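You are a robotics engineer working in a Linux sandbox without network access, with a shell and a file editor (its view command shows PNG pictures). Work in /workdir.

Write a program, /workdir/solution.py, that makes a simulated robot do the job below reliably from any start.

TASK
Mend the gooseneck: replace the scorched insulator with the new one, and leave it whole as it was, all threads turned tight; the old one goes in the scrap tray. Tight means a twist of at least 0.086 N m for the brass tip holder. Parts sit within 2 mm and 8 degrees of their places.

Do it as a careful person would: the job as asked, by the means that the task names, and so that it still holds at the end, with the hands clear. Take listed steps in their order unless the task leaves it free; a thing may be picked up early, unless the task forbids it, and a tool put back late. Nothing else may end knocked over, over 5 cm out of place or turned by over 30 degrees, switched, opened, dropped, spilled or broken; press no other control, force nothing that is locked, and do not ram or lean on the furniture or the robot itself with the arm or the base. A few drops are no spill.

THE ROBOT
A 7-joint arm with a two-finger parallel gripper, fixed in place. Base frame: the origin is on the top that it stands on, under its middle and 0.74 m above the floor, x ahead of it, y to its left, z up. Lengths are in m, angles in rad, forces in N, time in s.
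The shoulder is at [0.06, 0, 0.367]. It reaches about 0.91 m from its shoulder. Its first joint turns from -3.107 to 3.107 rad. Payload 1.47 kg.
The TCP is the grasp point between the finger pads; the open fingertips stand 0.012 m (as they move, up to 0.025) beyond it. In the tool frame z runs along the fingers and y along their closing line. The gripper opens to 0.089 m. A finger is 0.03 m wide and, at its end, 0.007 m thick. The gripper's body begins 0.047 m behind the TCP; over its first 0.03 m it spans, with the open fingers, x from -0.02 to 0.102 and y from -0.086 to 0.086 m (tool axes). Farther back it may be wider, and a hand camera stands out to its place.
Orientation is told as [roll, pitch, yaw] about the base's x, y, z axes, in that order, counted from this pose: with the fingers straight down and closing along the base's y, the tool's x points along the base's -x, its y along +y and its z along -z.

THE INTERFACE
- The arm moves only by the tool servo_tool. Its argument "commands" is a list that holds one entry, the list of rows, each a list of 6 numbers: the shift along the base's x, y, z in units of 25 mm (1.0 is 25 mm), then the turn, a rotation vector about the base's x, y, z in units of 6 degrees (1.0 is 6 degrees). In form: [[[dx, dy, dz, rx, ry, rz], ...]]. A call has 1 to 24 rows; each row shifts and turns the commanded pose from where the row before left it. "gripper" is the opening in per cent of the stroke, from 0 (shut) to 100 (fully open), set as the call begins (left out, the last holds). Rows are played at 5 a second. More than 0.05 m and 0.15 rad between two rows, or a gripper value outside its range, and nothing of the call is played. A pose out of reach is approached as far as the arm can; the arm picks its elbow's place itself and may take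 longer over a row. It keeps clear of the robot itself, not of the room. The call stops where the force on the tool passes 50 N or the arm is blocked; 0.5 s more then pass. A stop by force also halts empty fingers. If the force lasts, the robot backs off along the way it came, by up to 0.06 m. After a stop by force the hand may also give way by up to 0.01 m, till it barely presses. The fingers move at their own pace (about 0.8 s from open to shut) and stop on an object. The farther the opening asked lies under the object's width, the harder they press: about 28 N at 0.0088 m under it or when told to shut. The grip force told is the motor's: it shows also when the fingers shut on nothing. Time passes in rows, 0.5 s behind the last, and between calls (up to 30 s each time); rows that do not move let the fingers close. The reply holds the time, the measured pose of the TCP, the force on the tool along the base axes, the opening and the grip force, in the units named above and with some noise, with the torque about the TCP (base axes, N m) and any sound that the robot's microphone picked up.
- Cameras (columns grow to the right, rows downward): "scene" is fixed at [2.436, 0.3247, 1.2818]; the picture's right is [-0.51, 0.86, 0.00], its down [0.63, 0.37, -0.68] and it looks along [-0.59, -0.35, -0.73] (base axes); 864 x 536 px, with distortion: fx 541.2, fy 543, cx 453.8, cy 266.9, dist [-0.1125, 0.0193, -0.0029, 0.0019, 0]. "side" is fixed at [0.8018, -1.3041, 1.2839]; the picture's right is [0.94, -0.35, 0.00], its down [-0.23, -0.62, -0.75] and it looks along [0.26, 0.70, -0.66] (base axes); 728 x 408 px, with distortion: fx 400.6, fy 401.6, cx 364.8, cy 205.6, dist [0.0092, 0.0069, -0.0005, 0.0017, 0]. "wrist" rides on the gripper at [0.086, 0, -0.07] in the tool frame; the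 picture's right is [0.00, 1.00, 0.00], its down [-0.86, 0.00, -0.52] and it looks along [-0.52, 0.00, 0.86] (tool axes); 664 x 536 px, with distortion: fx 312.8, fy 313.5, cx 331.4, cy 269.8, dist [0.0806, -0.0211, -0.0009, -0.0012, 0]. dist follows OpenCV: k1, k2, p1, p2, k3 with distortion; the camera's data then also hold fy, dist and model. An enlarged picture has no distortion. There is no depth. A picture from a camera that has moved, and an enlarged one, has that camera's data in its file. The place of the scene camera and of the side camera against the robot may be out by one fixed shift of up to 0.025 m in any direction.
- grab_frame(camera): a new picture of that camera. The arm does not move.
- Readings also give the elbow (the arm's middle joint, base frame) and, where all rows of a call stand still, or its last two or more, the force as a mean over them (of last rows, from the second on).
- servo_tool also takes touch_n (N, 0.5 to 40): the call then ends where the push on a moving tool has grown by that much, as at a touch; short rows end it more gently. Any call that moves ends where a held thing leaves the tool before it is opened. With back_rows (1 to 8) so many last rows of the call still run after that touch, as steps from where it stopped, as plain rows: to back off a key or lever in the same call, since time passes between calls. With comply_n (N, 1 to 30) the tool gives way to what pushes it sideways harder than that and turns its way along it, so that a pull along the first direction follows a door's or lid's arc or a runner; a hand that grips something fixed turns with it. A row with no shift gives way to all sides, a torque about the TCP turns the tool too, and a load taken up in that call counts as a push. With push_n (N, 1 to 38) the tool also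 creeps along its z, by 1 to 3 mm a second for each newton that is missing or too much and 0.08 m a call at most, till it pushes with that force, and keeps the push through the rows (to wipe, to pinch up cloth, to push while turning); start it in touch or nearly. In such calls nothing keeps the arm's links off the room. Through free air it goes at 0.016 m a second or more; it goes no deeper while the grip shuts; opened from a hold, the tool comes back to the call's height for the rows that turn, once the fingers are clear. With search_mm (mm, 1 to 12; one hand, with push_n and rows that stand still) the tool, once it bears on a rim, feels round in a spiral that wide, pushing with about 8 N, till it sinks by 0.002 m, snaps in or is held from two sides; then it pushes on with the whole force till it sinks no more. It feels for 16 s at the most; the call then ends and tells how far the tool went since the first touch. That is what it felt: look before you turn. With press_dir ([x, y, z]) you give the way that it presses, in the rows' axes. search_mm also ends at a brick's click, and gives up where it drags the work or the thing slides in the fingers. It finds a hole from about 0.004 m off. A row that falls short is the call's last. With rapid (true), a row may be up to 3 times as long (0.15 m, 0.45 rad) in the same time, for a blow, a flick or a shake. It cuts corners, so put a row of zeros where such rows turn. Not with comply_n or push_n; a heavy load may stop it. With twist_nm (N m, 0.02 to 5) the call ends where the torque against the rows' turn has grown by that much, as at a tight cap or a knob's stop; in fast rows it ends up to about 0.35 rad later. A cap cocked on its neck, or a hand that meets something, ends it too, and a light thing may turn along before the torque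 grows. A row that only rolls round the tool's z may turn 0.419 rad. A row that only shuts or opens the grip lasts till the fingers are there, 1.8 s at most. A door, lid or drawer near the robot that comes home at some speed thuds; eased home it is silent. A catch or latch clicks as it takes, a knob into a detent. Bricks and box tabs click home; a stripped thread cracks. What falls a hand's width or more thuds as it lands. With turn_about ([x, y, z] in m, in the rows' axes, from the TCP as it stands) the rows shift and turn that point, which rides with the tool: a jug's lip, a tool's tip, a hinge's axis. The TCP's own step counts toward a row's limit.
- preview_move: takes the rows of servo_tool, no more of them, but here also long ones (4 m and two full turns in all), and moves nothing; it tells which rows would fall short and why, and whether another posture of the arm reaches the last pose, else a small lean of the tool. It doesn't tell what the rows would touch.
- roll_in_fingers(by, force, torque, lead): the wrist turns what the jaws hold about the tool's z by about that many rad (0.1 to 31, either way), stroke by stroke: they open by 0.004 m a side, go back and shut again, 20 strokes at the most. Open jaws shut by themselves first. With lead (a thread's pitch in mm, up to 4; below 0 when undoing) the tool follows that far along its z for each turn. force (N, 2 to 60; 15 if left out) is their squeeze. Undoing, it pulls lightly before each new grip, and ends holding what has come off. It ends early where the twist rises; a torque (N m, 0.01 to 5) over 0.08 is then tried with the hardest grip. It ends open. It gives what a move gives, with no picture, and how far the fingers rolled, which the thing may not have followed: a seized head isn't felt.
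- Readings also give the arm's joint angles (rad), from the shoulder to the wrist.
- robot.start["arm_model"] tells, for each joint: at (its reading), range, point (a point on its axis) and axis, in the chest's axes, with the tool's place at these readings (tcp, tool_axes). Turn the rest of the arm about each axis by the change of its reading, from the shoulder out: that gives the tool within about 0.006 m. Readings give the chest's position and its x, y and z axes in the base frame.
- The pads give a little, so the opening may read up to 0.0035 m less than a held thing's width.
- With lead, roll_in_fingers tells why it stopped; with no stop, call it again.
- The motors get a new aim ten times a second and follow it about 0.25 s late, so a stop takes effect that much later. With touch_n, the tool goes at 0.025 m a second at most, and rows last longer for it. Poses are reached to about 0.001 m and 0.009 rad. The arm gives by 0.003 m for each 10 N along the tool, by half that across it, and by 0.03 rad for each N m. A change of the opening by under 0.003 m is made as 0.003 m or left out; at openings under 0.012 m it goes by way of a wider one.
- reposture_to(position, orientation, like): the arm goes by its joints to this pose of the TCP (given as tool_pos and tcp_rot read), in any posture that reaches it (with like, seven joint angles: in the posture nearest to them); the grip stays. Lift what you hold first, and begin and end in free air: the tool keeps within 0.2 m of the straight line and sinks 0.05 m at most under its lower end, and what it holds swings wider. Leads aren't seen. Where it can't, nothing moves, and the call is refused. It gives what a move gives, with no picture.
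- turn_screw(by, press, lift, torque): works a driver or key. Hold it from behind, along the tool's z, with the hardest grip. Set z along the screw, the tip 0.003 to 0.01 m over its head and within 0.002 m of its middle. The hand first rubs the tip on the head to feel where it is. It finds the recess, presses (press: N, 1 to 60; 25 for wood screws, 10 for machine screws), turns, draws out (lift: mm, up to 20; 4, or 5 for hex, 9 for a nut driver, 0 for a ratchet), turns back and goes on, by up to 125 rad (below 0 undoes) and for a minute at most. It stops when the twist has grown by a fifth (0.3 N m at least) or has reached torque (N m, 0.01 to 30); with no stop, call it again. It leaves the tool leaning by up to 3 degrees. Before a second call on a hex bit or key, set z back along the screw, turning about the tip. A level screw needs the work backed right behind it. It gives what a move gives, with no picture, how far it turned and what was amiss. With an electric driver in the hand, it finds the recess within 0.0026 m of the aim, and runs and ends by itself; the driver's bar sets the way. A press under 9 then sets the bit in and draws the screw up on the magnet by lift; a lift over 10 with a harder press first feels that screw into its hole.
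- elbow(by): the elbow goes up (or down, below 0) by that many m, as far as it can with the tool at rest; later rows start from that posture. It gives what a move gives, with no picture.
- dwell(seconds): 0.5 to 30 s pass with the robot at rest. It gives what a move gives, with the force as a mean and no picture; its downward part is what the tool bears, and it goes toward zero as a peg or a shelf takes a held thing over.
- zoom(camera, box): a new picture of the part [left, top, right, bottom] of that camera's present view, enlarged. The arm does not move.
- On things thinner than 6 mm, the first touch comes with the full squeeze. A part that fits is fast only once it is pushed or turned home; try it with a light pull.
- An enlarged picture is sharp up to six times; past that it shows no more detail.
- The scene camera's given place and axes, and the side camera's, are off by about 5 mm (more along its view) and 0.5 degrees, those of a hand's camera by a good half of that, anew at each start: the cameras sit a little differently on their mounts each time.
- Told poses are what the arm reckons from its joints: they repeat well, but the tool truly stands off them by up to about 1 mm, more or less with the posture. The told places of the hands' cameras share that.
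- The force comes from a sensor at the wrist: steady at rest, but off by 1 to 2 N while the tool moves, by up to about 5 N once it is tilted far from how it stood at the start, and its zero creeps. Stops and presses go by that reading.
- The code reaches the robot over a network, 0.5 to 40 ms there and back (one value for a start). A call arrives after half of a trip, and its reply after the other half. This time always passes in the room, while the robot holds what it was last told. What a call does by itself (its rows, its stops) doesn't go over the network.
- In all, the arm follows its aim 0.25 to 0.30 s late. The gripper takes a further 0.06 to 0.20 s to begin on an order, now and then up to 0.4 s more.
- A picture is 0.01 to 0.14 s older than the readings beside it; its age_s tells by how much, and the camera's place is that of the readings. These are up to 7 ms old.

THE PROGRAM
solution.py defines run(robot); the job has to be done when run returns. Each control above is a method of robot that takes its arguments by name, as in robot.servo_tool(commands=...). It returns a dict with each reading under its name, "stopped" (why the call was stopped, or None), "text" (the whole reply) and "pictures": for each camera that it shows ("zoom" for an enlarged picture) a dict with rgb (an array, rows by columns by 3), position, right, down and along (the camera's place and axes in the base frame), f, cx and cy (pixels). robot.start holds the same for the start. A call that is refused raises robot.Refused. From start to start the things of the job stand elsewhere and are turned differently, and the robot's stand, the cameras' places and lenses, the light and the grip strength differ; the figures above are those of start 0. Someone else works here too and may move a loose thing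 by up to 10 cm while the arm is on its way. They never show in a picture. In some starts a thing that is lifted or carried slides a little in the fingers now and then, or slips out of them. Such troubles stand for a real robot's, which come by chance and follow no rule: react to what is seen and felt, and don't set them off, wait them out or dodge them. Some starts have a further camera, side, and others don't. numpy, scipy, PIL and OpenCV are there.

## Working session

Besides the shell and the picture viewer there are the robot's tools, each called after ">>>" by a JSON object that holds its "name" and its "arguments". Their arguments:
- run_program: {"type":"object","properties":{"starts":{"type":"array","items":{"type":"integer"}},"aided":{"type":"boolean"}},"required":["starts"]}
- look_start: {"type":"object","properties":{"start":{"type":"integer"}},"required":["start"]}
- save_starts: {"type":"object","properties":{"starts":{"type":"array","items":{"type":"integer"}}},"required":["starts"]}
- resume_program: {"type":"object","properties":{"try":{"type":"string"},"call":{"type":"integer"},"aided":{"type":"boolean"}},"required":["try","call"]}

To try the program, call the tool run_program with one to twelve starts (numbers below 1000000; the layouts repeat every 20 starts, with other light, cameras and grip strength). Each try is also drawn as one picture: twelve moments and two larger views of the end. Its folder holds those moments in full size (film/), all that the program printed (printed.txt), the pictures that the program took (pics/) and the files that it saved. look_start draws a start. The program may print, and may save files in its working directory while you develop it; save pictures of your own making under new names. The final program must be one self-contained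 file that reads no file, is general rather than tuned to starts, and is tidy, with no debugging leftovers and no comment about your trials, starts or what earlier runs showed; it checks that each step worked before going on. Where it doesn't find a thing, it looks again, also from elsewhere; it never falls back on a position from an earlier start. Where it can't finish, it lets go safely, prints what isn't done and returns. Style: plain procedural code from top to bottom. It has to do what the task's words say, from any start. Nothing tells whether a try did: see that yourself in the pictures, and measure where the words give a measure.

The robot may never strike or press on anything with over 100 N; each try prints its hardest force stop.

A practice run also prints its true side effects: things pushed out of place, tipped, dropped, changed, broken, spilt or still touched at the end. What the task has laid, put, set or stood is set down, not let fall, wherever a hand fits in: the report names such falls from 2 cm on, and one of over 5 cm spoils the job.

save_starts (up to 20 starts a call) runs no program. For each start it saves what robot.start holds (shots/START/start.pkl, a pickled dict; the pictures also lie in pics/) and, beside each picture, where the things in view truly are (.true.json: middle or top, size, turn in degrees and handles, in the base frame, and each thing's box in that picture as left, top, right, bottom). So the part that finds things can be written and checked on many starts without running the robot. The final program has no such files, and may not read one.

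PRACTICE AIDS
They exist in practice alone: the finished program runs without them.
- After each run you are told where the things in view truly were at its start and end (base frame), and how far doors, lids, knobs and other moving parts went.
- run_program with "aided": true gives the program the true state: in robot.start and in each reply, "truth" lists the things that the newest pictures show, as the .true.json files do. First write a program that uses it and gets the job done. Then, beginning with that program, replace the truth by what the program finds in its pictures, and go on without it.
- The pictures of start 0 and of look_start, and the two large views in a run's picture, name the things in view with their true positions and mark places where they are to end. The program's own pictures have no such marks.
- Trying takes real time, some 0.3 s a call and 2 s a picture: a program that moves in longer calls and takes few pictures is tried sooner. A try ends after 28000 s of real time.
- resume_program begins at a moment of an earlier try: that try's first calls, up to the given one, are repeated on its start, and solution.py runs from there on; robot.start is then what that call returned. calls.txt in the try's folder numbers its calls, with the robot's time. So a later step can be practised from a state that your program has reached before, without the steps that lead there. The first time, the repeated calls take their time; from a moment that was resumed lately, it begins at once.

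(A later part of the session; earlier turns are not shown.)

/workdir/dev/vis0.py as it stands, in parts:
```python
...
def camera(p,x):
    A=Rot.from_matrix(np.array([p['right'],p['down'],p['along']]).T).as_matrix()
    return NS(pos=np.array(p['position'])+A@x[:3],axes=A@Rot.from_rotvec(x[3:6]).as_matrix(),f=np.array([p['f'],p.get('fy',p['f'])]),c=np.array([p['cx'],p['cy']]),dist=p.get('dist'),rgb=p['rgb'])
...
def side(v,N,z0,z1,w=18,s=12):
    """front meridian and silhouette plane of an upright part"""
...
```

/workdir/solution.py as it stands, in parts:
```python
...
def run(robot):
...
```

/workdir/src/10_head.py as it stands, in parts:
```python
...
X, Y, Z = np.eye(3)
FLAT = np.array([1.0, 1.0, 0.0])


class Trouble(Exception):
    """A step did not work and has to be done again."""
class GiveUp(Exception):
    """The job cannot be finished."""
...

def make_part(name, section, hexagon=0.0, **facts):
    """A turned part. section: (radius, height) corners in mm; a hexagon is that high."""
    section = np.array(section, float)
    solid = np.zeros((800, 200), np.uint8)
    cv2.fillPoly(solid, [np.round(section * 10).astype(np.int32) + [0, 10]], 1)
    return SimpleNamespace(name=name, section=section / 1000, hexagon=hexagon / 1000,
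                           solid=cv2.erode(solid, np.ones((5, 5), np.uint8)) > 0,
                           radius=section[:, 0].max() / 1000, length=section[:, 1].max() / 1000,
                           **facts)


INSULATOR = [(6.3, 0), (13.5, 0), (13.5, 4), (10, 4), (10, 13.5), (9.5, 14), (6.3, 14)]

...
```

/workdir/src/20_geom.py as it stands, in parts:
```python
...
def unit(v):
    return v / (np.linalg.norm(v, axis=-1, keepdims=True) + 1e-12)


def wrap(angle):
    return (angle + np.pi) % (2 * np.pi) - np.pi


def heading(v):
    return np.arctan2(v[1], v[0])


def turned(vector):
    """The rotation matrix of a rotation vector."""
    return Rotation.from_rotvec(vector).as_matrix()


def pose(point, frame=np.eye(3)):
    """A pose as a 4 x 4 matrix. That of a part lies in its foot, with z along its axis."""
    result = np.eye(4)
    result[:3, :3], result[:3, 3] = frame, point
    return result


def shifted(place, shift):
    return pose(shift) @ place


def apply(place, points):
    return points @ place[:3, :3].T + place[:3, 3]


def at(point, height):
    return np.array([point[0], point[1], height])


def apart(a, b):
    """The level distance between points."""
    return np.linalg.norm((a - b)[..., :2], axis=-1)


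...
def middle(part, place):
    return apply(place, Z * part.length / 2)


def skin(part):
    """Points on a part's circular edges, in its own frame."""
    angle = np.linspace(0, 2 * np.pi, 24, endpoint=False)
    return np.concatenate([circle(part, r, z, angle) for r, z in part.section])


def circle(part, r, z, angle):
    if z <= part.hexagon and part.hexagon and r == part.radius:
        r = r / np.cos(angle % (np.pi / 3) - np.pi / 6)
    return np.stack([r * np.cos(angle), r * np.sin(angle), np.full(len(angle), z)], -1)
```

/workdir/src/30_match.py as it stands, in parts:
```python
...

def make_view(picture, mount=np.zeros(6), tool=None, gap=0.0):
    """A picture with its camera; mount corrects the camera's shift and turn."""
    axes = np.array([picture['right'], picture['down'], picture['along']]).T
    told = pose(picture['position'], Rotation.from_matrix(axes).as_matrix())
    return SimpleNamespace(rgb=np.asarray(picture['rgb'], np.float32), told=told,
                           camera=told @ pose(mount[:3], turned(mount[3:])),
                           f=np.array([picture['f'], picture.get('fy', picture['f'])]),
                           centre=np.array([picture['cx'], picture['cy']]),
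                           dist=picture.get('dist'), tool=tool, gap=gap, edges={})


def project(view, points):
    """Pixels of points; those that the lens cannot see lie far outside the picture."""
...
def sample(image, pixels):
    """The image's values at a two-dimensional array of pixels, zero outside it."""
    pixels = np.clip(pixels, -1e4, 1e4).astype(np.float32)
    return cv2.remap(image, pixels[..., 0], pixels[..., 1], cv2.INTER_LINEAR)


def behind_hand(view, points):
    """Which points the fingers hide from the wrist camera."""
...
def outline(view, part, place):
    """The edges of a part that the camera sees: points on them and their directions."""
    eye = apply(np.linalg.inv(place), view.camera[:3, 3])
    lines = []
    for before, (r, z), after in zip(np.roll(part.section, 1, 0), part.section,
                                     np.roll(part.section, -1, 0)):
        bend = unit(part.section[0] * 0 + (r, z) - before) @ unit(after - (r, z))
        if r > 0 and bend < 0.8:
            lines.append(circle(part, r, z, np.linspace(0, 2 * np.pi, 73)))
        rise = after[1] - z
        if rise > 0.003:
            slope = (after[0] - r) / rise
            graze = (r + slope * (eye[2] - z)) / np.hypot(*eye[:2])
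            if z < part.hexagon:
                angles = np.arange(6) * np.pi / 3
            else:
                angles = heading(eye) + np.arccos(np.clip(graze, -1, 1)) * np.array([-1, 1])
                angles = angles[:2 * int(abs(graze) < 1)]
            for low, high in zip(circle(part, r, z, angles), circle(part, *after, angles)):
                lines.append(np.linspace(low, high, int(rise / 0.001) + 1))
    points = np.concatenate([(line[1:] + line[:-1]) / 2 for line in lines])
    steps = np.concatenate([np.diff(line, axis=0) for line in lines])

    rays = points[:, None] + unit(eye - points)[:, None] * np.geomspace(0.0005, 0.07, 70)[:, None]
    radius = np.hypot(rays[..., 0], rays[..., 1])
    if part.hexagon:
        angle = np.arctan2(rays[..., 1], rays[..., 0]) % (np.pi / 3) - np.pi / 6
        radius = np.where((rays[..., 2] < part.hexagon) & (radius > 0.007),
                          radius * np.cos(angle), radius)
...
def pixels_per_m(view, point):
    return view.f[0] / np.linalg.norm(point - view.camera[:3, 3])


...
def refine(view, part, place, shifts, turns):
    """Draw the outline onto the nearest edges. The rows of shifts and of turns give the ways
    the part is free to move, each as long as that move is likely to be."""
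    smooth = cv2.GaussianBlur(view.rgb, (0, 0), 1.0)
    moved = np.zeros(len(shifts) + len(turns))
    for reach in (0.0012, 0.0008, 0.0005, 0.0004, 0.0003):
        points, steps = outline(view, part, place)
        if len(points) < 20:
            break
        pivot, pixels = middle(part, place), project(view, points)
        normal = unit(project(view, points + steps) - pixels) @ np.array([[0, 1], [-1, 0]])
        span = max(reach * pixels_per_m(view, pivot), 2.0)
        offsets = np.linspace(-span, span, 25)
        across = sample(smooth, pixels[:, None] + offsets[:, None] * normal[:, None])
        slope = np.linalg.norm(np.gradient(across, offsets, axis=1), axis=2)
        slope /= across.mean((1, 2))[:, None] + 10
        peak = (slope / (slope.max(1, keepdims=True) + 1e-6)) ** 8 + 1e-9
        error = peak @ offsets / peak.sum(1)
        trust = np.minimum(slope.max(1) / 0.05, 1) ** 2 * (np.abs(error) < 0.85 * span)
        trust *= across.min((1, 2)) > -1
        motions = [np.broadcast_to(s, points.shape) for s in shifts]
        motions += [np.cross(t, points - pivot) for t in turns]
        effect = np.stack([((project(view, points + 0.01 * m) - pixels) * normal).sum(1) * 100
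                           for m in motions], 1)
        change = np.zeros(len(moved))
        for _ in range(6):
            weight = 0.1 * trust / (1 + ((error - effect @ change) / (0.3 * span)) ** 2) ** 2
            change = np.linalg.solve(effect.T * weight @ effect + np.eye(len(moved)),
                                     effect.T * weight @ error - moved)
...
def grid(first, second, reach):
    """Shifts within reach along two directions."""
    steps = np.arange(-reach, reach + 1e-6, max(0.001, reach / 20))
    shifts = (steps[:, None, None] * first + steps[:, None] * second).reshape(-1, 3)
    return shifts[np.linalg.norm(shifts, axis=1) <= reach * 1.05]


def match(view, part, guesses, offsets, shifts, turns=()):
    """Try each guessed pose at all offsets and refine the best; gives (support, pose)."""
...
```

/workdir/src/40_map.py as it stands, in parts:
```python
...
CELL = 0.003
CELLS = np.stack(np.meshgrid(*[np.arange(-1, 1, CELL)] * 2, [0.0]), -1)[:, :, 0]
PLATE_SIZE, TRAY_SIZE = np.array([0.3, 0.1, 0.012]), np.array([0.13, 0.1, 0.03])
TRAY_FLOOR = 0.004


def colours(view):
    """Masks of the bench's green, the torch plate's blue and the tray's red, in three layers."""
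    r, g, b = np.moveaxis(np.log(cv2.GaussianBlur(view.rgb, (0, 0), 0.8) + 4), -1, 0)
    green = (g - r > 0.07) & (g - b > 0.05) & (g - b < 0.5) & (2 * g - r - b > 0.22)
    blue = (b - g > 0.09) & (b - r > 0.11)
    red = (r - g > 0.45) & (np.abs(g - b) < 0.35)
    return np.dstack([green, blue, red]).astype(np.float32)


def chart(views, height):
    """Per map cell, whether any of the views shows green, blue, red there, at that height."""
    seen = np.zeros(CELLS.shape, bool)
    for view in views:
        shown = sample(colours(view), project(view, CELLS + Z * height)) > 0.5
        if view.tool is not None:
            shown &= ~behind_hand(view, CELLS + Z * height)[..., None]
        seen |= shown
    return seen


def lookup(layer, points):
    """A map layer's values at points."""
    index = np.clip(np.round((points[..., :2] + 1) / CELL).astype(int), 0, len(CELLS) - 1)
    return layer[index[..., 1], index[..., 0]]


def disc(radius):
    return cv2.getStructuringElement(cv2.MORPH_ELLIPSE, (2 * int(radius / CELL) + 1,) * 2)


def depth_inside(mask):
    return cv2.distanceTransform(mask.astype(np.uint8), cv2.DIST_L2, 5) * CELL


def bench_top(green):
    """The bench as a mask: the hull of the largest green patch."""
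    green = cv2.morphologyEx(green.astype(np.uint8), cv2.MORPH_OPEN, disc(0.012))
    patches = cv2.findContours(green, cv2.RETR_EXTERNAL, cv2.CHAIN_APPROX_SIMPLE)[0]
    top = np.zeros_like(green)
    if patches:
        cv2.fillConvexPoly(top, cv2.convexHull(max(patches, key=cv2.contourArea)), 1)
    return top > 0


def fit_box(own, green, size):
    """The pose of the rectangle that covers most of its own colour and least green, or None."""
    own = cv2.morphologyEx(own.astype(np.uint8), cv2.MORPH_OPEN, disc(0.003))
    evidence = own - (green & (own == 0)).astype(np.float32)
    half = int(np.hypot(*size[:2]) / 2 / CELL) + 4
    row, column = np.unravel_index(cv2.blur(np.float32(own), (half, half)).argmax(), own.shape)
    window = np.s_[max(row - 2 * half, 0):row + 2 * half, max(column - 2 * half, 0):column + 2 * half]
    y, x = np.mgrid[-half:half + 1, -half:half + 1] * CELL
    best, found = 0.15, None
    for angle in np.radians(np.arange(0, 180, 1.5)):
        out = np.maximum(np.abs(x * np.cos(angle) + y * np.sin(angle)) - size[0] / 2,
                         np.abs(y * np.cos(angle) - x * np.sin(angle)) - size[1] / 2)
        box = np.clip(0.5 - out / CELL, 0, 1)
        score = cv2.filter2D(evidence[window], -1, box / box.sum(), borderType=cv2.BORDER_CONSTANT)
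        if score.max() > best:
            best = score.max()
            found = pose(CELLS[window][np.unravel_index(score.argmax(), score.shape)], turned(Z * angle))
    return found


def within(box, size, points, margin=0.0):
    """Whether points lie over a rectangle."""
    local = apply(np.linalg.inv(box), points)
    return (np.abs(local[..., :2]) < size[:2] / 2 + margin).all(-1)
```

View /workdir/pics/m.png

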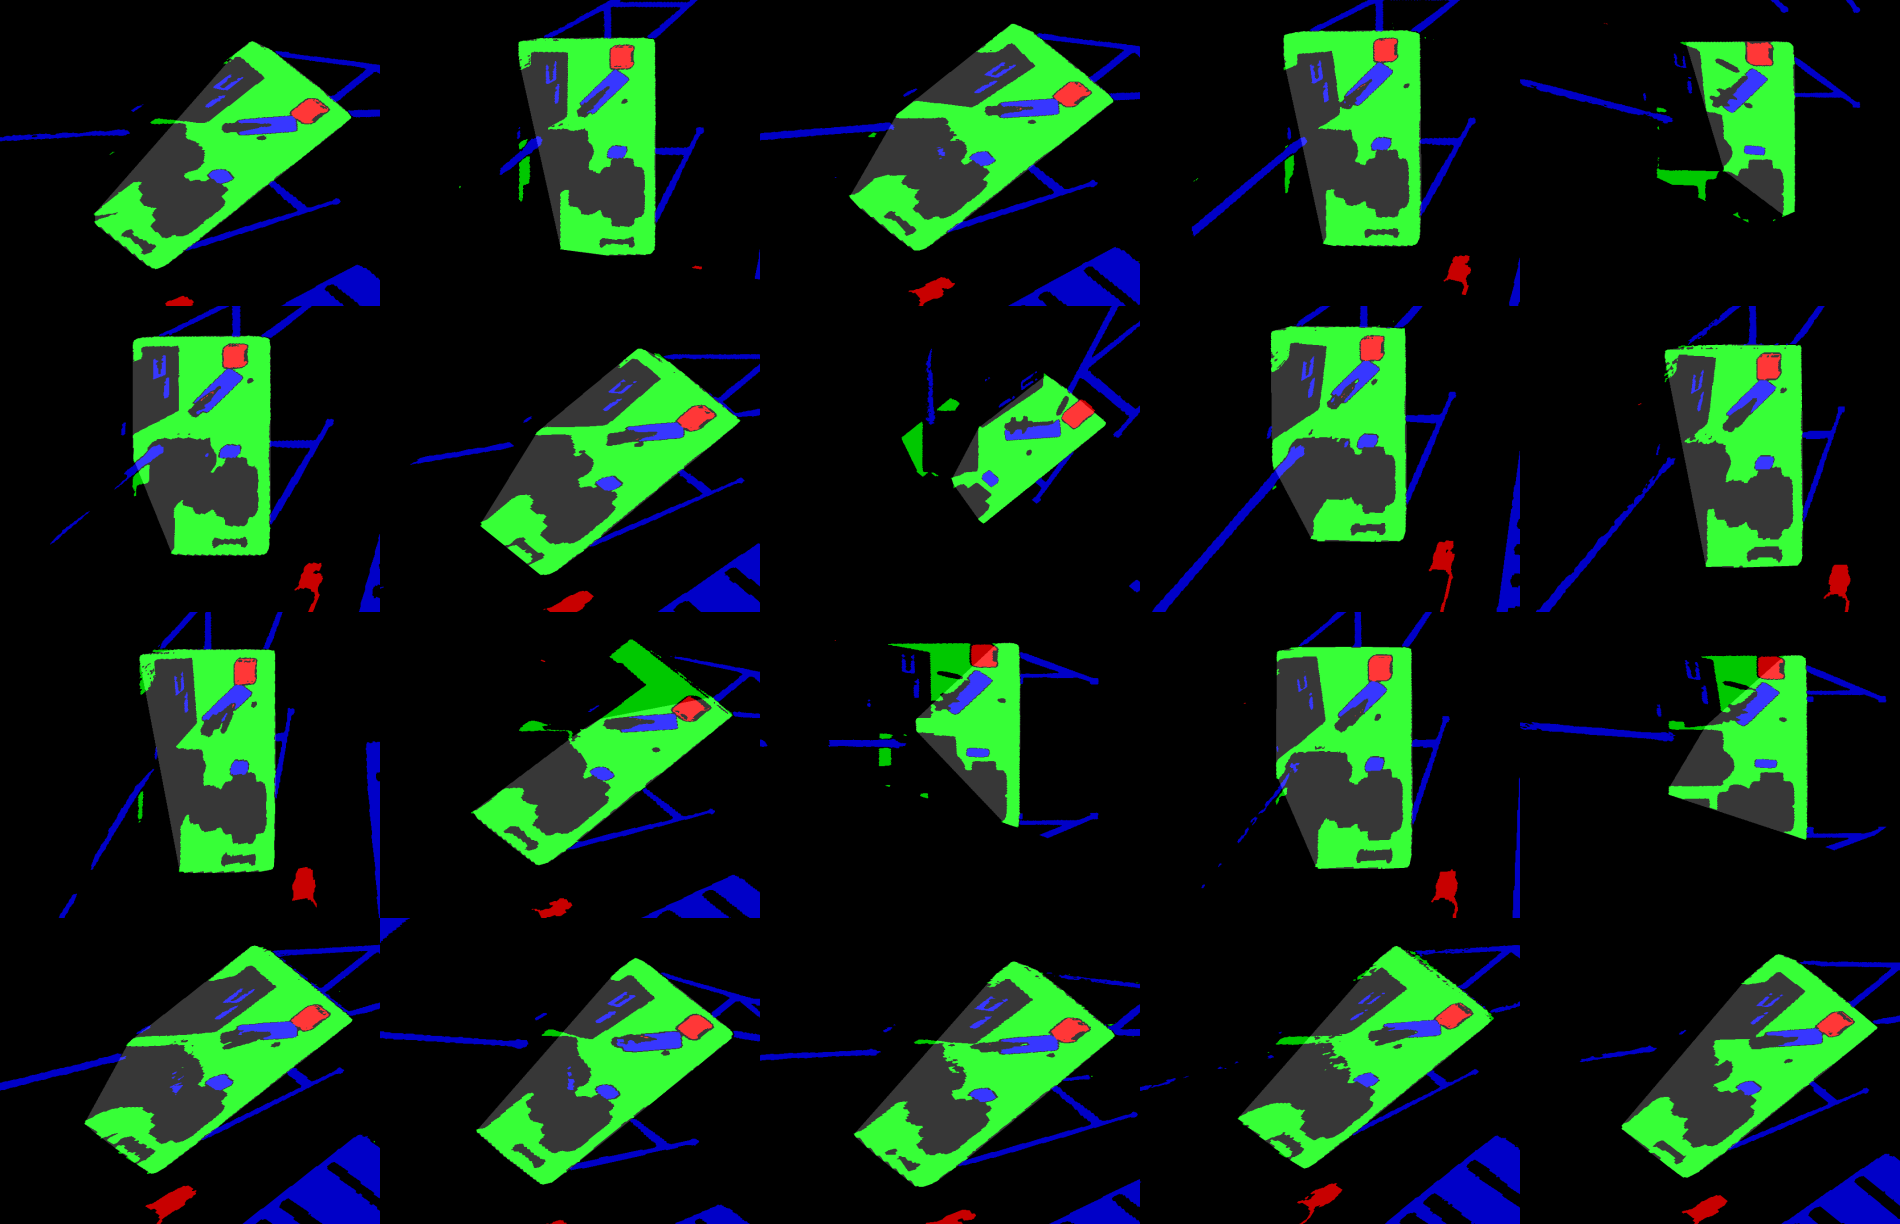

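```bash
cd /workdir && python3 - <<'E'
s=open('src/10_head.py').read()
s=s.replace("""FLAT = np.array([1.0, 1.0, 0.0])
""","""
job = SimpleNamespace()     # what is known of the robot and the bench; filled in by run()
""")
s=s.replace("""    \"\"\"A turned part. section: (radius, height) corners in mm; a hexagon is that high.\"\"\"""","""    \"\"\"A turned part. section: its (radius, height) corners; hexagon: how high its flats reach.

    seat: the height of its foot on the neck; grip: the TCP's height over its foot when it is
    taken from above; narrowest: the least opening that can hold it; rests: the tilts in degrees
    at which it can lie on the bench; hem, slant: how far from its foot, and at what pitch of
    the hand, it is best taken when it lies on its side.
    \"\"\"""")
s=s.replace("length=section[:, 1].max() / 1000,\n                           **facts)","length=section[:, 1].max() / 1000,\n                           place=None, **facts)")
a=s.index('INSULATOR = ')
s=s[:a]+'''INSULATOR = dict(section=[(6.3, 0), (13.5, 0), (13.5, 4), (10, 4), (10, 13.5), (9.5, 14), (6.3, 14)],
                 seat=0.100, grip=0.031, narrowest=0.016, rests=(0, 90, 110, 180),
                 hem=-0.001, slant=-14)
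OLD = make_part('scorched insulator', **INSULATOR)
NEW = make_part('new insulator', **INSULATOR)
HOLDER = make_part('tip holder', [(4, 0), (8.5, 0), (8.5, 14), (6, 14), (6, 26.8), (4.3, 27.8),
                                  (4.3, 38), (4.5, 38), (4.5, 50), (2.4, 56), (0, 56), (0, 10),
                                  (4, 10)], hexagon=14,
                   seat=0.114, grip=0.028, narrowest=0.004, rests=(0, 95), hem=0.0, slant=-14)
DIFFUSER = make_part('gas diffuser', [(6.3, 0), (9, 0), (9.5, 0.5), (9.5, 15.5), (9, 16), (6.3, 16)],
                     seat=0.128, grip=0.029, narrowest=0.015, rests=(0, 90), hem=0.0, slant=-7)
SHROUD = make_part('gas shroud', [(10.5, 0), (13.45, 0), (13.45, 16), (13, 22), (13, 45),
                                  (10.5, 68), (7.9, 68)],
                   seat=0.104, grip=0.044, narrowest=0.0195, rests=(0, 90, 180), hem=0.012, slant=-21)
MOUTH = make_part('mouth of the shroud', [(7.9, 0), (10.5, 0), (10.5, 0.01), (7.9, 0.01)], seat=0.172)
STUD = make_part('neck', [(0, 0), (13, 0), (13, 5), (6, 5), (6, 17.5), (5, 18.5), (4, 18.5),
                          (4, 26.3), (3, 27.5), (0, 27.5)], seat=0.095)
PARTS = (OLD, NEW, HOLDER, DIFFUSER, SHROUD)

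THREAD_PITCH = 0.00125
THREAD_START = 0.119        # height of the holder's foot as it enters the thread
TIGHT = 0.14                # N m, with a margin over what the task asks for

PLATE_SIZE = np.array([0.3, 0.1, 0.012])
TRAY_SIZE = np.array([0.13, 0.1, 0.03])
TRAY_FLOOR = 0.004
NECK_TO_PLATE = 0.1         # from the neck to the middle of the torch's plate
# The torch's tube and its clamps: from, to (along the plate, from the neck), half width, top.
TORCH_BOXES = ((-0.012, 0.13, 0.013, 0.072), (0.125, 0.25, 0.031, 0.09))
'''
s=s.replace("def make_part(name, section, hexagon=0.0, **facts):","def make_part(name, section, hexagon=0.0, **facts):")
open('src/10_head.py','w').write(s)

s=open('src/20_geom.py').read()
a=s.index('def skin')
s=s[:a]+'''def circle(part, r, z, angle):
    """Points round a part at one corner of its section, in its own frame."""
    if part.hexagon and r == part.radius:
        r = r / np.cos(angle % (np.pi / 3) - np.pi / 6)
    return np.stack([r * np.cos(angle), r * np.sin(angle), np.full(len(angle), z)], -1)


def skin(part, place):
    """Points on the surface of a part."""
    angle = np.linspace(0, 2 * np.pi, 24, endpoint=False)
    return apply(place, np.concatenate([circle(part, r, z, angle) for r, z in part.section]))


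def lowest(part, place):
    return skin(part, place)[:, 2].min()


def pierces(part, place, points, eye):
    """Which lines of sight from points to the eye pass through a part."""
    points, eye = apply(np.linalg.inv(place), points), apply(np.linalg.inv(place), eye)
    rays = points[:, None] + unit(eye - points)[:, None] * np.geomspace(0.0005, 0.07, 70)[:, None]
    radius = np.hypot(rays[..., 0], rays[..., 1])
    if part.hexagon:
        angle = np.arctan2(rays[..., 1], rays[..., 0]) % (np.pi / 3) - np.pi / 6
        flats = (rays[..., 2] < part.hexagon) & (radius > 0.007)
        radius = np.where(flats, radius * np.cos(angle), radius)
    return part.solid[np.clip(np.round(rays[..., 2] * 1e4 + 10).astype(int), 0, 799),
                      np.minimum(np.round(radius * 1e4).astype(int), 199)].any(1)
'''
open('src/20_geom.py','w').write(s)

s=open('src/30_match.py').read()
s=s.replace("def make_view(picture, mount=np.zeros(6), tool=None, gap=0.0):\n    \"\"\"A picture with its camera; mount corrects the camera's shift and turn.\"\"\"","def make_view(picture, mount=np.eye(4)):\n    \"\"\"A picture with its camera; mount is how the camera truly sits, against its told pose.\"\"\"")
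s=s.replace("camera=told @ pose(mount[:3], turned(mount[3:])),","camera=told @ mount,")
s=s.replace("tool=tool, gap=gap, edges={})","tool=None, gap=0.0, blockers=[], edges={})")
s=s.replace("bend = unit(part.section[0] * 0 + (r, z) - before) @ unit(after - (r, z))","bend = unit((r, z) - before) @ unit(after - (r, z))")
a=s.index("    points = np.concatenate([(line[1:]"); b=s.index("    if view.tool is not None:\n        hidden |= behind_hand")
s=s[:a]+'''    points = apply(place, np.concatenate([(line[1:] + line[:-1]) / 2 for line in lines]))
    steps = np.concatenate([np.diff(line, axis=0) for line in lines]) @ place[:3, :3].T

    hidden = pierces(part, place, points, view.camera[:3, 3])
    for other in view.blockers:
        if other is not part and apart(other.place[:3, 3], place[:3, 3]) < 0.06:
            hidden |= pierces(other, other.place, points, view.camera[:3, 3])
'''+s[b:]
s=s.replace("        trust *= across.min((1, 2)) > -1\n","")
s=s.replace("for reach in (0.0012, 0.0008, 0.0005, 0.0004, 0.0003):","for reach in (0.0012, 0.001, 0.0008, 0.0006, 0.0005, 0.0004, 0.0003):")
open('src/30_match.py','w').write(s)

s=open('src/40_map.py').read()
s=s.replace("""PLATE_SIZE, TRAY_SIZE = np.array([0.3, 0.1, 0.012]), np.array([0.13, 0.1, 0.03])
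TRAY_FLOOR = 0.004
""","")
a=s.index('def chart'); b=s.index('def lookup')
s=s[:a]+'''def chart(views, height):
    """Maps of where any of the views shows green, blue, red, anything, taken to be that high."""
    maps = np.zeros(CELLS.shape[:2] + (4,), bool)
    for view in views:
        shown = sample(colours(view), project(view, CELLS + Z * height)) > 0.5
        if view.tool is not None:
            shown &= ~behind_hand(view, CELLS + Z * height)[..., None]
        maps |= shown
    return np.moveaxis(maps, -1, 0)


'''+s[b:]
s=s.replace('''"""Masks of the bench's green, the torch plate's blue and the tray's red, in three layers."""''','''"""Masks of the bench's green, the torch plate's blue, the tray's red and the whole picture."""''').replace("np.dstack([green, blue, red])","np.dstack([green, blue, red, np.ones_like(red)])")
a=s.index('def bench_top'); b=s.index('def fit_box')
s=s[:a]+'''def bench_top(green):
    """The bench as a mask: the rectangle round all large green patches."""
    green = cv2.morphologyEx(green.astype(np.uint8), cv2.MORPH_OPEN, disc(0.012))
    patches = cv2.findContours(green, cv2.RETR_EXTERNAL, cv2.CHAIN_APPROX_SIMPLE)[0]
    patches = [patch for patch in patches if cv2.contourArea(patch) * CELL ** 2 > 0.02]
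    top = np.zeros_like(green)
    if patches:
        corners = cv2.boxPoints(cv2.minAreaRect(np.concatenate(patches)))
        cv2.fillConvexPoly(top, np.round(corners).astype(np.int32), 1)
    return top > 0


'''+s[b:]
s=s.replace("""    row, column = np.unravel_index(cv2.blur(np.float32(own), (half, half)).argmax(), own.shape)
""","""    likely = cv2.blur(np.float32(own), (half, half)) * cv2.blur(np.float32(green), (2 * half,) * 2)
    row, column = np.unravel_index(likely.argmax(), own.shape)
""")
s+='''

def floor_under(point):
    """The height of what a thing rests on there: the torch's plate, the tray or the bench."""
    if within(job.torch @ pose(X * NECK_TO_PLATE), PLATE_SIZE, point):
        return PLATE_SIZE[2]
    return TRAY_FLOOR if job.tray is not None and within(job.tray, TRAY_SIZE, point) else 0.0


def neck(height=0.0):
    """A point on the axis of the neck."""
    return at(job.torch[:3, 3], height)


def stack_top():
    return max(skin(part, part.place)[:, 2].max() for part in job.stack)


def on_neck(part):
    return any(other is part for other in job.stack)


def leave_neck(part):
    job.stack = [other for other in job.stack if other is not part]


def slab(start, end, half_width, height):
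    """Points that cover a level rectangle."""
    x, y = np.meshgrid(np.linspace(start, end, int((end - start) / 0.005) + 2),
                       np.linspace(-half_width, half_width, int(half_width / 0.0025) + 2))
    return np.stack([x.ravel(), y.ravel(), np.full(x.size, height)], -1)


def obstacles(but):
    """Points on top of everything that the hand has to miss, but for one part."""
    plate = (NECK_TO_PLATE - PLATE_SIZE[0] / 2, NECK_TO_PLATE + PLATE_SIZE[0] / 2,
             PLATE_SIZE[1] / 2, PLATE_SIZE[2])
    points = [job.clutter] + [apply(job.torch, slab(*box)) for box in (plate, *TORCH_BOXES)]
    points += [skin(part, part.place) for part in (STUD, *PARTS)
               if part is not but and part.place is not None]
    if job.tray is not None:
        rim = slab(-TRAY_SIZE[0] / 2, TRAY_SIZE[0] / 2, TRAY_SIZE[1] / 2, TRAY_SIZE[2])
        points.append(apply(job.tray, rim[~within(np.eye(4), TRAY_SIZE, rim, -0.007)]))
    return np.concatenate(points)
'''
open('src/40_map.py','w').write(s)
E
cat > src/50_move.py <<'E'


# ---------------------------------------------------------------- moving

SHOULDER = np.array([0.06, 0.0, 0.367])
DOWN = np.diag([-1.0, 1.0, -1.0])       # the tool's axes at zero roll, pitch and yaw
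FULL_OPENING = 0.0888
FINGERTIP = 0.0255                      # how far the nearly shut fingers reach past the TCP
SAFE_HEIGHT = 0.215                     # the empty hand passes over the whole torch


def hand(point, yaw, pitch=0.0):
    """A tool pose with a level closing line. A pitch over zero raises the camera's side."""
    return pose(point, turned(Z * yaw) @ turned(Y * pitch) @ DOWN)


def angles_of(tool):
    return Rotation.from_matrix(tool[:3, :3] @ DOWN).as_euler('xyz')


def natural_yaw(point):
    """The yaw that leaves the last joint in the middle of its range, with the camera outward."""
    return heading(point - SHOULDER) - np.pi


def swing_of(tool):
    """About how far the last joint is from the middle of its range in this pose."""
    return wrap(natural_yaw(tool[:3, 3]) - angles_of(tool)[2])


def in_reach(tool):
    wrist = apply(tool, Z * -0.244) - SHOULDER
    return np.linalg.norm(wrist) < 0.7 and np.hypot(*wrist[:2]) > 0.2 and abs(swing_of(tool)) < 2.7


def tool_now():
    frame = Rotation.from_euler('xyz', job.reading['tcp_rot']).as_matrix() @ DOWN
    return pose(job.reading['tool_pos'], frame)


def follow(path, **options):
    """Lead the tool through a list of poses; gives whether a touch or a twist stopped it."""
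    rows = []
    for start, end in zip([job.aim] + path, path):
        turn = Rotation.from_matrix(end[:3, :3] @ start[:3, :3].T).as_rotvec()
        rows.append(np.r_[(end - start)[:3, 3] / 0.025, turn / np.radians(6)].tolist())
    for first in range(0, len(rows), 24):
        job.reading = job.robot.servo_tool(commands=[rows[first:first + 24]], **options)
        stopped, short = job.reading['stopped'] or '', 'out of reach' in job.reading['text']
        if stopped or short:
            break
    astray = np.linalg.norm((tool_now() - path[-1])[:3, 3]) > 0.002
    job.aim = tool_now() if stopped or short or astray else path[-1]
    part = job.held
    if part is not None and (job.reading['finger_gap'] < part.narrowest or 'left the tool' in stopped):
        job.held = part.place = None
        raise Trouble(f'the {part.name} slipped out of the fingers')
    if short:
        raise Trouble('a pose was out of reach')
    return bool(stopped)


def move(goal, step=0.03, unwind=False, **options):
    """Go straight to a pose. With unwind, turn whichever way keeps the last joint in range."""
    start, end = job.aim[:3, 3], goal[:3, 3]
    first = angles_of(job.aim)
    change = wrap(angles_of(goal) - first)
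    if unwind:
        joint = job.reading['joint angles'][6] + wrap(natural_yaw(end) - natural_yaw(start))
        change[2] = joint - wrap(joint - change[2])
    count = int(np.ceil(max(np.linalg.norm(end - start) / step, np.abs(change).sum() / 0.14) - 0.01))
    path = [pose(start + share * (end - start),
                 Rotation.from_euler('xyz', first + share * change).as_matrix() @ DOWN)
            for share in np.linspace(0, 1, count + 1)[1:]]
    return count > 0 and follow(path, **options)


def move_gently(goal, **options):
    """Move through what should be free air, ready to stop at a touch."""
    if move(goal, step=0.02, touch_n=5, **options):
        raise Trouble('the hand touched something on its way')


def at_height(tool, height):
    return pose(at(tool[:3, 3], height), tool[:3, :3])


def settle(goal):
    """Take out what is left of the level error in free air."""
    for _ in range(4):
        error = at((goal - tool_now())[:3, 3], 0)
        if np.linalg.norm(error) < 0.0004:
            break
        follow([shifted(job.aim, 0.8 * error)])
    job.aim = goal


def set_opening(gap):
    follow([job.aim], gripper=100 * gap / FULL_OPENING)


def let_go(gap=0.048):
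    if job.held is not None:
        job.held.place = tool_now() @ job.hold
        job.held = None
    set_opening(gap)


def hang(tool):
    """How far below the TCP the fingers or the held part reach in this pose."""
    depth = FINGERTIP + 0.004
    if job.held is not None:
        depth = max(depth, tool[2, 3] - lowest(job.held, tool @ job.hold))
        if not job.hold_seen:
            depth = FINGERTIP + job.held.length
    return depth


def passing_height(*tools):
    if job.held is None:
        return SAFE_HEIGHT
    return stack_top() + 0.012 + max(hang(tool) for tool in tools)


def rise():
    """Go straight up until the hand and what it holds can pass over the neck."""
    height = passing_height(job.aim)
    if job.aim[2, 3] < height - 0.002:
        move(at_height(job.aim, height), step=0.012)


def travel(goal):
    """Rise and go to the pose over the goal at which the neck can still be passed."""
    rise()
    ends = [hand(tool[:3, 3], yaw, min(pitch, 0.55))
            for tool in (job.aim, goal) for _, pitch, yaw in [angles_of(tool)]]
    height = max(passing_height(job.aim, goal, *ends), goal[2, 3])
    go = move if job.held is None else move_gently
    if angles_of(job.aim)[1] > 0.6 or job.aim[2, 3] < height - 0.004:
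        go(at_height(ends[0], max(height, job.aim[2, 3])))
    go(at_height(ends[1], height), unwind=True)
    go(at_height(goal, height))


def hover(point, swing=0.0, height=SAFE_HEIGHT):
    """Bring the upright hand over a point, or as near as the arm reaches."""
    out = at(point - SHOULDER, 0)
    point = at(SHOULDER + unit(out) * np.clip(np.linalg.norm(out), 0.25, 0.66), height)
    travel(hand(point, natural_yaw(point) - swing))
E
cat > src/60_look.py <<'E'


# ---------------------------------------------------------------- looking

CLEAR = 0.55                # the support at which a match is believed
SURVEY_HEIGHT = 0.32
NO_SHIFT = np.zeros((1, 3))


def wrist_view(picture):
    view = make_view(picture, job.mount)
    view.tool = view.told @ np.linalg.inv(job.eye)
    view.gap, view.blockers = job.reading['finger_gap'], job.stack
    return view


def look():
    return wrist_view(job.robot.grab_frame(camera='wrist')['pictures']['wrist'])


def zoom(points, margin):
    """An enlarged wrist picture of some points and of what is within a margin of them."""
    job.lens.camera = tool_now() @ job.eye @ job.mount
    size = np.array(job.lens.rgb.shape[1::-1])
    pixels = np.clip(project(job.lens, np.reshape(points, (-1, 3))), 0, size)
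    span = np.ptp(pixels, axis=0) + 2 * margin * pixels_per_m(job.lens, np.reshape(points, (-1, 3))[0])
    span = size * np.clip((span / size).max(), 1 / 6, 1)
    corner = np.clip((pixels.min(0) + pixels.max(0) - span) / 2, 0, size - span)
    box = np.round(np.r_[corner, corner + span]).astype(int).tolist()
    return wrist_view(job.robot.zoom(camera='wrist', box=box)['pictures']['zoom'])


def spins(part, place):
    """A part's pose at each turn about its axis that makes it look different."""
    return [place @ pose(NO_SHIFT[0], turned(Z * angle))
            for angle in np.radians(range(0, 60, 10) if part.hexagon else [0])]


def spin_freedom(part, place):
    return [place[:3, 2] * 0.2] if part.hexagon else []


def shift_torch(point):
    """Take note that the neck stands at this point."""
    shift = at(point, 0) - neck()
    job.torch = shifted(job.torch, shift)
    for part in job.stack:
        part.place = shifted(part.place, shift)


def see_neck(reach=0.01):
    """Measure where the neck is, by the topmost part on it; gives the support of the match."""
    top = job.stack[-1]
    view = zoom(skin(top, top.place), reach + 0.004)
    level = [X * 0.01, Y * 0.01]
    score, place = match(view, top, spins(top, top.place), grid(X, Y, reach), level,
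                         spin_freedom(top, top.place))
    if score > CLEAR:
        shift_torch(neck() + (place - top.place)[:3, 3])
        if top in (OLD, NEW, DIFFUSER):     # these have play, so ask what they sit on
            core = job.stack[-2]
            shift_torch(neck() + (refine(view, core, core.place, level, []) - core.place)[:3, 3])
    return score


def see_on_neck(part):
    """Whether the part sits on the neck, at whatever height; notes its pose."""
    frame = part.place[:3, :3] if on_neck(part) else turned(Z * natural_yaw(neck()))
    below = max(other.place[2, 3] + other.length for other in job.stack if other is not part)
    seated = pose(neck(part.seat), frame)
    view = zoom(np.r_[skin(part, seated), [neck(below + part.length / 2)]], 0.01)
    for heights in ([part.seat], np.arange(part.seat + 0.004, below + 0.002, 0.004)):
        guesses = [guess for height in heights for guess in spins(part, at_height(seated, height))]
        score, place = match(view, part, guesses, grid(X, Y, 0.005), np.eye(3) * 0.003,
                             [X * 0.03, Y * 0.03] + spin_freedom(part, seated))
        if score > CLEAR + 0.05 and apart(place[:3, 3], neck()) < 0.008:
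            leave_neck(part)
            part.place = place
            job.stack.append(part)
            return True
    return False


def resting_match(view, part, guesses, reach):
    """Match a part that rests on a level surface."""
    axis = guesses[0][:3, 2]
    lying = abs(axis[2]) < 0.8
    score, place = match(view, part, guesses, grid(X, Y, reach), [X * 0.01, Y * 0.01],
                         [Z * 0.2] if lying or part.hexagon else [])
    if lying:
        axis = place[:3, 2]
        turns = [Z * 0.1, unit(np.cross(Z, axis)) * 0.1] + spin_freedom(part, place)
        score, place = match(view, part, [place], NO_SHIFT, [X * 0.01, Y * 0.01, Z * 0.002], turns)
    if part in (OLD, NEW, DIFFUSER) and is_white(view, part, place) != (part is NEW):
        score = 0.0
    return score, place


def is_white(view, part, place):
    """Whether a part is pale and colourless against the surface round it."""
    points = skin(part, place)
    centre = middle(part, place)
    own = sample(view.rgb, project(view, centre + 0.85 * (points - centre))[None])[0]
    around = sample(view.rgb, project(view, centre + 0.025 * unit(points - centre))[None])[0]
    r, g, b = np.percentile(own, 65, axis=0) + 4
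    return bool(g > 1.1 * np.median(around[:, 1]) and r < 1.22 * g)


def see_resting(part, reach=0.012):
    """Whether the part rests about where it is thought to; notes its pose."""
    base = floor_under(middle(part, part.place)) - lowest(part, part.place)
    guess = shifted(part.place, Z * base)
    if abs(guess[2, 2]) > 0.8:
        level = hand(guess[:3, 3], heading(guess[:3, 0]), 0.0) if guess[2, 2] < 0 else \
            pose(guess[:3, 3], turned(Z * heading(guess[:3, 0])))
        guess = shifted(level, Z * (floor_under(level[:3, 3]) - lowest(part, level)))
    view = zoom(skin(part, guess), reach + 0.004)
    score, place = resting_match(view, part, spins(part, guess), reach)
    if score > CLEAR:
        part.place = place
    return score > CLEAR


def identify(part, point):
    """Match a part, in every way that it can rest, at a blob; gives (support, pose)."""
    view = zoom(point, 0.7 * part.length + 0.025)
    sight, floor = point - view.camera[:3, 3], floor_under(point)
    found = []
    for tilt in np.radians(part.rests):
        lying = np.sin(tilt) > 0.5
        guesses = []
        for yaw in np.arange(0, 2 * np.pi, min(0.005 / part.length, 0.2) if lying else 7):
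            frame = turned(Z * (yaw + natural_yaw(point))) @ turned(Y * tilt) @ turned(Z * np.pi / 6)
            centred = pose(-frame[:, 2] * part.length / 2, frame)
            height = floor - lowest(part, centred)
            guess = shifted(centred, point + sight * (height - point[2]) / sight[2])
            guesses += [guess] if lying else spins(part, guess)
        found.append(resting_match(view, part, guesses, 0.006 + 0.15 * part.length))
        if found[-1][0] > 0.78:
            break
    return max(found, key=lambda entry: entry[0])


def blobs(view):
    """Points on small things that lie on the bench, on the plate or in the tray."""
    green, blue, red, seen = chart([view], 0.01)
    if job.tray is not None:
        red &= within(job.tray, TRAY_SIZE, CELLS, 0.02)
    odd = (seen & job.ground & ~(green | blue | red)).astype(np.uint8)
    eye = view.camera[:3, 3]
    solids = [np.r_[slab(*box), slab(*box[:3], box[3] - 0.03)] for box in TORCH_BOXES]
    solids = [apply(job.torch, solid) for solid in solids]
    solids.append(np.concatenate([skin(part, part.place) for part in job.stack]
                                 + [skin(STUD, pose(neck(0.05)))]))
    for solid in solids:
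        shadow = eye + (solid - eye) * ((0.01 - eye[2]) / (solid[:, 2:] - eye[2]))
        cv2.fillConvexPoly(odd, cv2.convexHull(np.int32(np.round((shadow[:, :2] + 1) / CELL))), 0)
    odd = cv2.morphologyEx(odd, cv2.MORPH_CLOSE, disc(0.003))
    odd = cv2.morphologyEx(odd, cv2.MORPH_OPEN, np.ones((3, 3), np.uint8))
    _, _, stats, centres = cv2.connectedComponentsWithStats(odd)
    return [at(centre * CELL - 1, 0.01) for centre, area in zip(centres, stats[:, 4] * CELL ** 2)
            if 1.2e-4 < area < 4e-3]


def search(part):
    """Look over the bench from one place after another until the part is found."""
    near = neck() if part.place is None else part.place[:3, 3]
    part.place = None
    along = job.torch[:3, 0]
    places = [(neck() + along * 0.06, swing) for swing in (0, 2.1, -2.1)]
    places += [(neck() + turned(Z * angle) @ along * 0.18, 0) for angle in np.arange(5) * 1.257]
    for point, swing in places:
        hover(point, swing, SURVEY_HEIGHT)
        view = look()
        known = [middle(other, other.place) for other in PARTS if other.place is not None]
        points = [p for p in blobs(view) if apart(p, near) < 0.55]
        points.sort(key=lambda p: apart(p, near) + any(apart(p, k) < 0.02 for k in known))
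        best, place = CLEAR + 0.05, None
        for point in points[:6]:
            score, found = identify(part, point)
            taken = any(np.linalg.norm(middle(part, found) - k) < 0.01 for k in known)
            if score > best and not (taken and score < 0.78):
                best, place = score, found
            if best > 0.75:
                break
        if place is not None:
            part.place = place
            return
    raise GiveUp(f'the {part.name} is nowhere to be seen')


def find(part):
    """Look for a part where it was left, then on the neck, then all over the bench."""
    if part.place is not None and not on_neck(part):
        hover(middle(part, part.place))
        if see_resting(part):
            return
    if part is not OLD or not on_neck(NEW):
        hover(neck())
        if see_on_neck(part):
            return
        if on_neck(part) or see_neck() < CLEAR:
            find_torch()
            hover(neck())
            if see_on_neck(part):
                return
    leave_neck(part)
    search(part)


def see_held():
    """Measure how the held part sits in the fingers; gives whether it could be made out."""
    part = job.held
    expected = tool_now() @ job.hold
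    for slides, tips, reach in (([0], [0], 0.004),
                                (np.arange(0, part.length, 0.007), np.arange(-4, 5) * 0.1, 0.006)):
        view = zoom(np.r_[skin(part, expected), skin(part, expected) - Z * slides[-1]], 0.008)
        expected = view.tool @ job.hold
        across, closing, along = view.tool[:3, :3].T
        pad = apply(view.tool, Z * 0.018)
        guesses = [pose(pad, turned(closing * tip)) @ shifted(expected, -Z * slide - pad)
                   for slide in slides for tip in tips]
        score, place = match(view, part, guesses, grid(across, along, reach),
                             [across * 0.004, closing * 0.001, along * 0.004],
                             [closing * 0.06, across * 0.01] + spin_freedom(part, expected))
        job.hold_seen = score > CLEAR
        if job.hold_seen:
            job.hold = np.linalg.inv(view.tool) @ place
            break
    return job.hold_seen


# ---------------------------------------------------------------- getting to know the bench

def find_plate_roughly():
    """The plate's pose from the room's cameras, or else by sweeping the wrist camera round."""
    views = [make_view(picture) for name, picture in job.robot.start['pictures'].items()
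             if name != 'wrist']
    for bearing in (0, 0, 0.7, 1.4, 0.7, 0, -0.7, -1.4):
        for view in views:
            green, blue, _, _ = chart([view], 0.01)
            job.bench = bench_top(green)
            plate = fit_box(blue & job.bench, green, PLATE_SIZE)
            if plate is not None:
                return plate
        hover(SHOULDER + turned(Z * bearing) @ X * 0.5, height=0.42)
        views = [look(), make_view(job.robot.grab_frame(camera='scene')['pictures']['scene'])]
    raise GiveUp('the torch is nowhere to be seen')


def find_torch():
    """Find the plate with the wrist camera, and the neck at one of its ends."""
    centre = apply(job.torch, X * NECK_TO_PLATE)
    views = []
    for swing in (0, 1.6, -1.6):
        hover(centre + unit(at(centre - SHOULDER, 0)) * 0.04, swing, SURVEY_HEIGHT + 0.03)
        views.append(look())
        green, blue, _, _ = chart(views, PLATE_SIZE[2])
        plate = fit_box(blue & (apart(CELLS, centre) < 0.33), green, PLATE_SIZE)
        if plate is None:
            continue
        ends = [plate @ pose(NO_SHIFT[0], turned(Z * angle)) @ pose(-X * NECK_TO_PLATE)
                for angle in (0, np.pi)]
        for end in sorted(ends, key=lambda end: apart(end[:3, 3], neck())):
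            shift_torch(end[:3, 3])
            job.torch = end
            hover(neck(), height=SURVEY_HEIGHT)
            if see_neck(0.025) > CLEAR:
                return
    raise GiveUp('the neck of the torch is nowhere to be seen')


def calibrate():
    """Work out how the wrist camera truly sits, by watching the shroud's mouth from all round.
    Gives the wide pictures taken on the way, or nothing if the sightings disagree."""
    sightings, pictures, eyes = [], [], []

    def misfit(unknown):
        mount = pose(unknown[:3], turned(unknown[3:6]))
        mouth = at(unknown[6:], MOUTH.seat)
        errors = [(apply(np.linalg.inv(told @ mount), mouth) - seen) / (0.00015, 0.00015, 0.0008)
                  for told, seen in sightings]
        return np.concatenate(errors + [unknown[:3] / 0.005, unknown[3:6] / 0.006])

    for swing, aside, height in ((0, 0, 0.32), (0, 0, 0.215), (1.8, 0, 0.215), (1.8, 0.05, 0.3),
                                 (-1.8, -0.05, 0.3), (-1.8, 0, 0.215)):
        hover(neck() + turned(Z * (natural_yaw(neck()) - swing)) @ Y * aside, swing, height)
        view = zoom(neck(MOUTH.seat), 0.024)
        view.blockers = []
        sight = unit(neck(MOUTH.seat) - view.camera[:3, 3])
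        guesses = [pose(neck(MOUTH.seat) + sight * depth) for depth in np.arange(-3, 4) * 0.005]
        score, place = match(view, MOUTH, guesses, grid(X, Y, 0.012), np.eye(3) * 0.01)
        if score < CLEAR:
            continue
        sightings.append((view.told, apply(np.linalg.inv(view.camera), place[:3, 3])))
        eyes.append(np.linalg.inv(tool_now()) @ view.told)
        fit = least_squares(misfit, np.r_[np.zeros(6), neck()[:2]], x_scale=1e-3, loss='soft_l1')
        job.mount = pose(fit.x[:3], turned(fit.x[3:6]))
        shift_torch(fit.x[6:])
        if height > SAFE_HEIGHT:
            pictures.append(job.robot.grab_frame(camera='wrist')['pictures']['wrist'])
    if len(sightings) < 5 or np.abs(fit.fun).max() > 5:
        job.mount = np.eye(4)
        return []
    turn = Rotation.from_matrix(np.array(eyes)[:, :3, :3]).mean().as_matrix()
    job.eye = pose(np.mean(eyes, axis=0)[:3, 3], turn)
    return [wrist_view(picture) for picture in pictures]


def see_tray(views):
    """Whether the views show the scrap tray; notes its pose."""
    green, _, red, _ = chart(views, TRAY_SIZE[2])
    tray = fit_box(red & job.bench, green, TRAY_SIZE)
    if tray is not None:
        job.tray = tray
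    return tray is not None


def find_tray():
    """Look at the tray from right over it, after searching round the torch if need be."""
    for point, swing in [(None, 0)] + [(neck(), swing) for swing in (2.1, 0, -2.1)]:
        if point is not None:
            hover(point, swing, SURVEY_HEIGHT)
            see_tray([look()])
        if job.tray is not None:
            hover(job.tray[:3, 3], height=0.25)
            if see_tray([look()]):
                return
    raise GiveUp('the scrap tray is nowhere to be seen')


def map_bench(views):
    """Note where the bench is free, and how high the things are that are not part of the job."""
    roughly = cv2.dilate(np.uint8(job.bench), disc(0.06)) > 0
    green = chart(views, 0.0)[0] & roughly
    job.bench = bench_top(green | (depth_inside(job.bench) > 0.05))
    see_tray(views)
    known = green | within(job.torch @ pose(X * NECK_TO_PLATE), PLATE_SIZE, CELLS, 0.012)
    if job.tray is not None:
        known |= within(job.tray, TRAY_SIZE, CELLS, 0.02)
    strange = cv2.morphologyEx(np.uint8(job.bench & ~known), cv2.MORPH_OPEN, disc(0.022)) > 0
    job.ground = job.bench & ~strange
    job.room, job.inland = depth_inside(green), depth_inside(job.bench)
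    heights = np.minimum(0.02 + 2 * depth_inside(strange), 0.3)
    job.clutter = (CELLS + heights[..., None] * Z)[::3, ::3][strange[::3, ::3]]


def survey():
    """Find the torch, calibrate the wrist camera on it and map the bench."""
    plate = find_plate_roughly()
    if apart(apply(plate, X), SHOULDER) > apart(apply(plate, -X), SHOULDER):
        plate = plate @ pose(NO_SHIFT[0], turned(Z * np.pi))
    job.torch = plate @ pose(-X * NECK_TO_PLATE)
    for part in job.stack:
        part.place = pose(neck(part.seat), turned(Z * natural_yaw(neck())))
    for _ in range(3):
        find_torch()
        views = calibrate()
        if views:
            map_bench(views)
            return
    raise GiveUp('the wrist camera could not be calibrated on the shroud')
E
```

```text
(no output)
```

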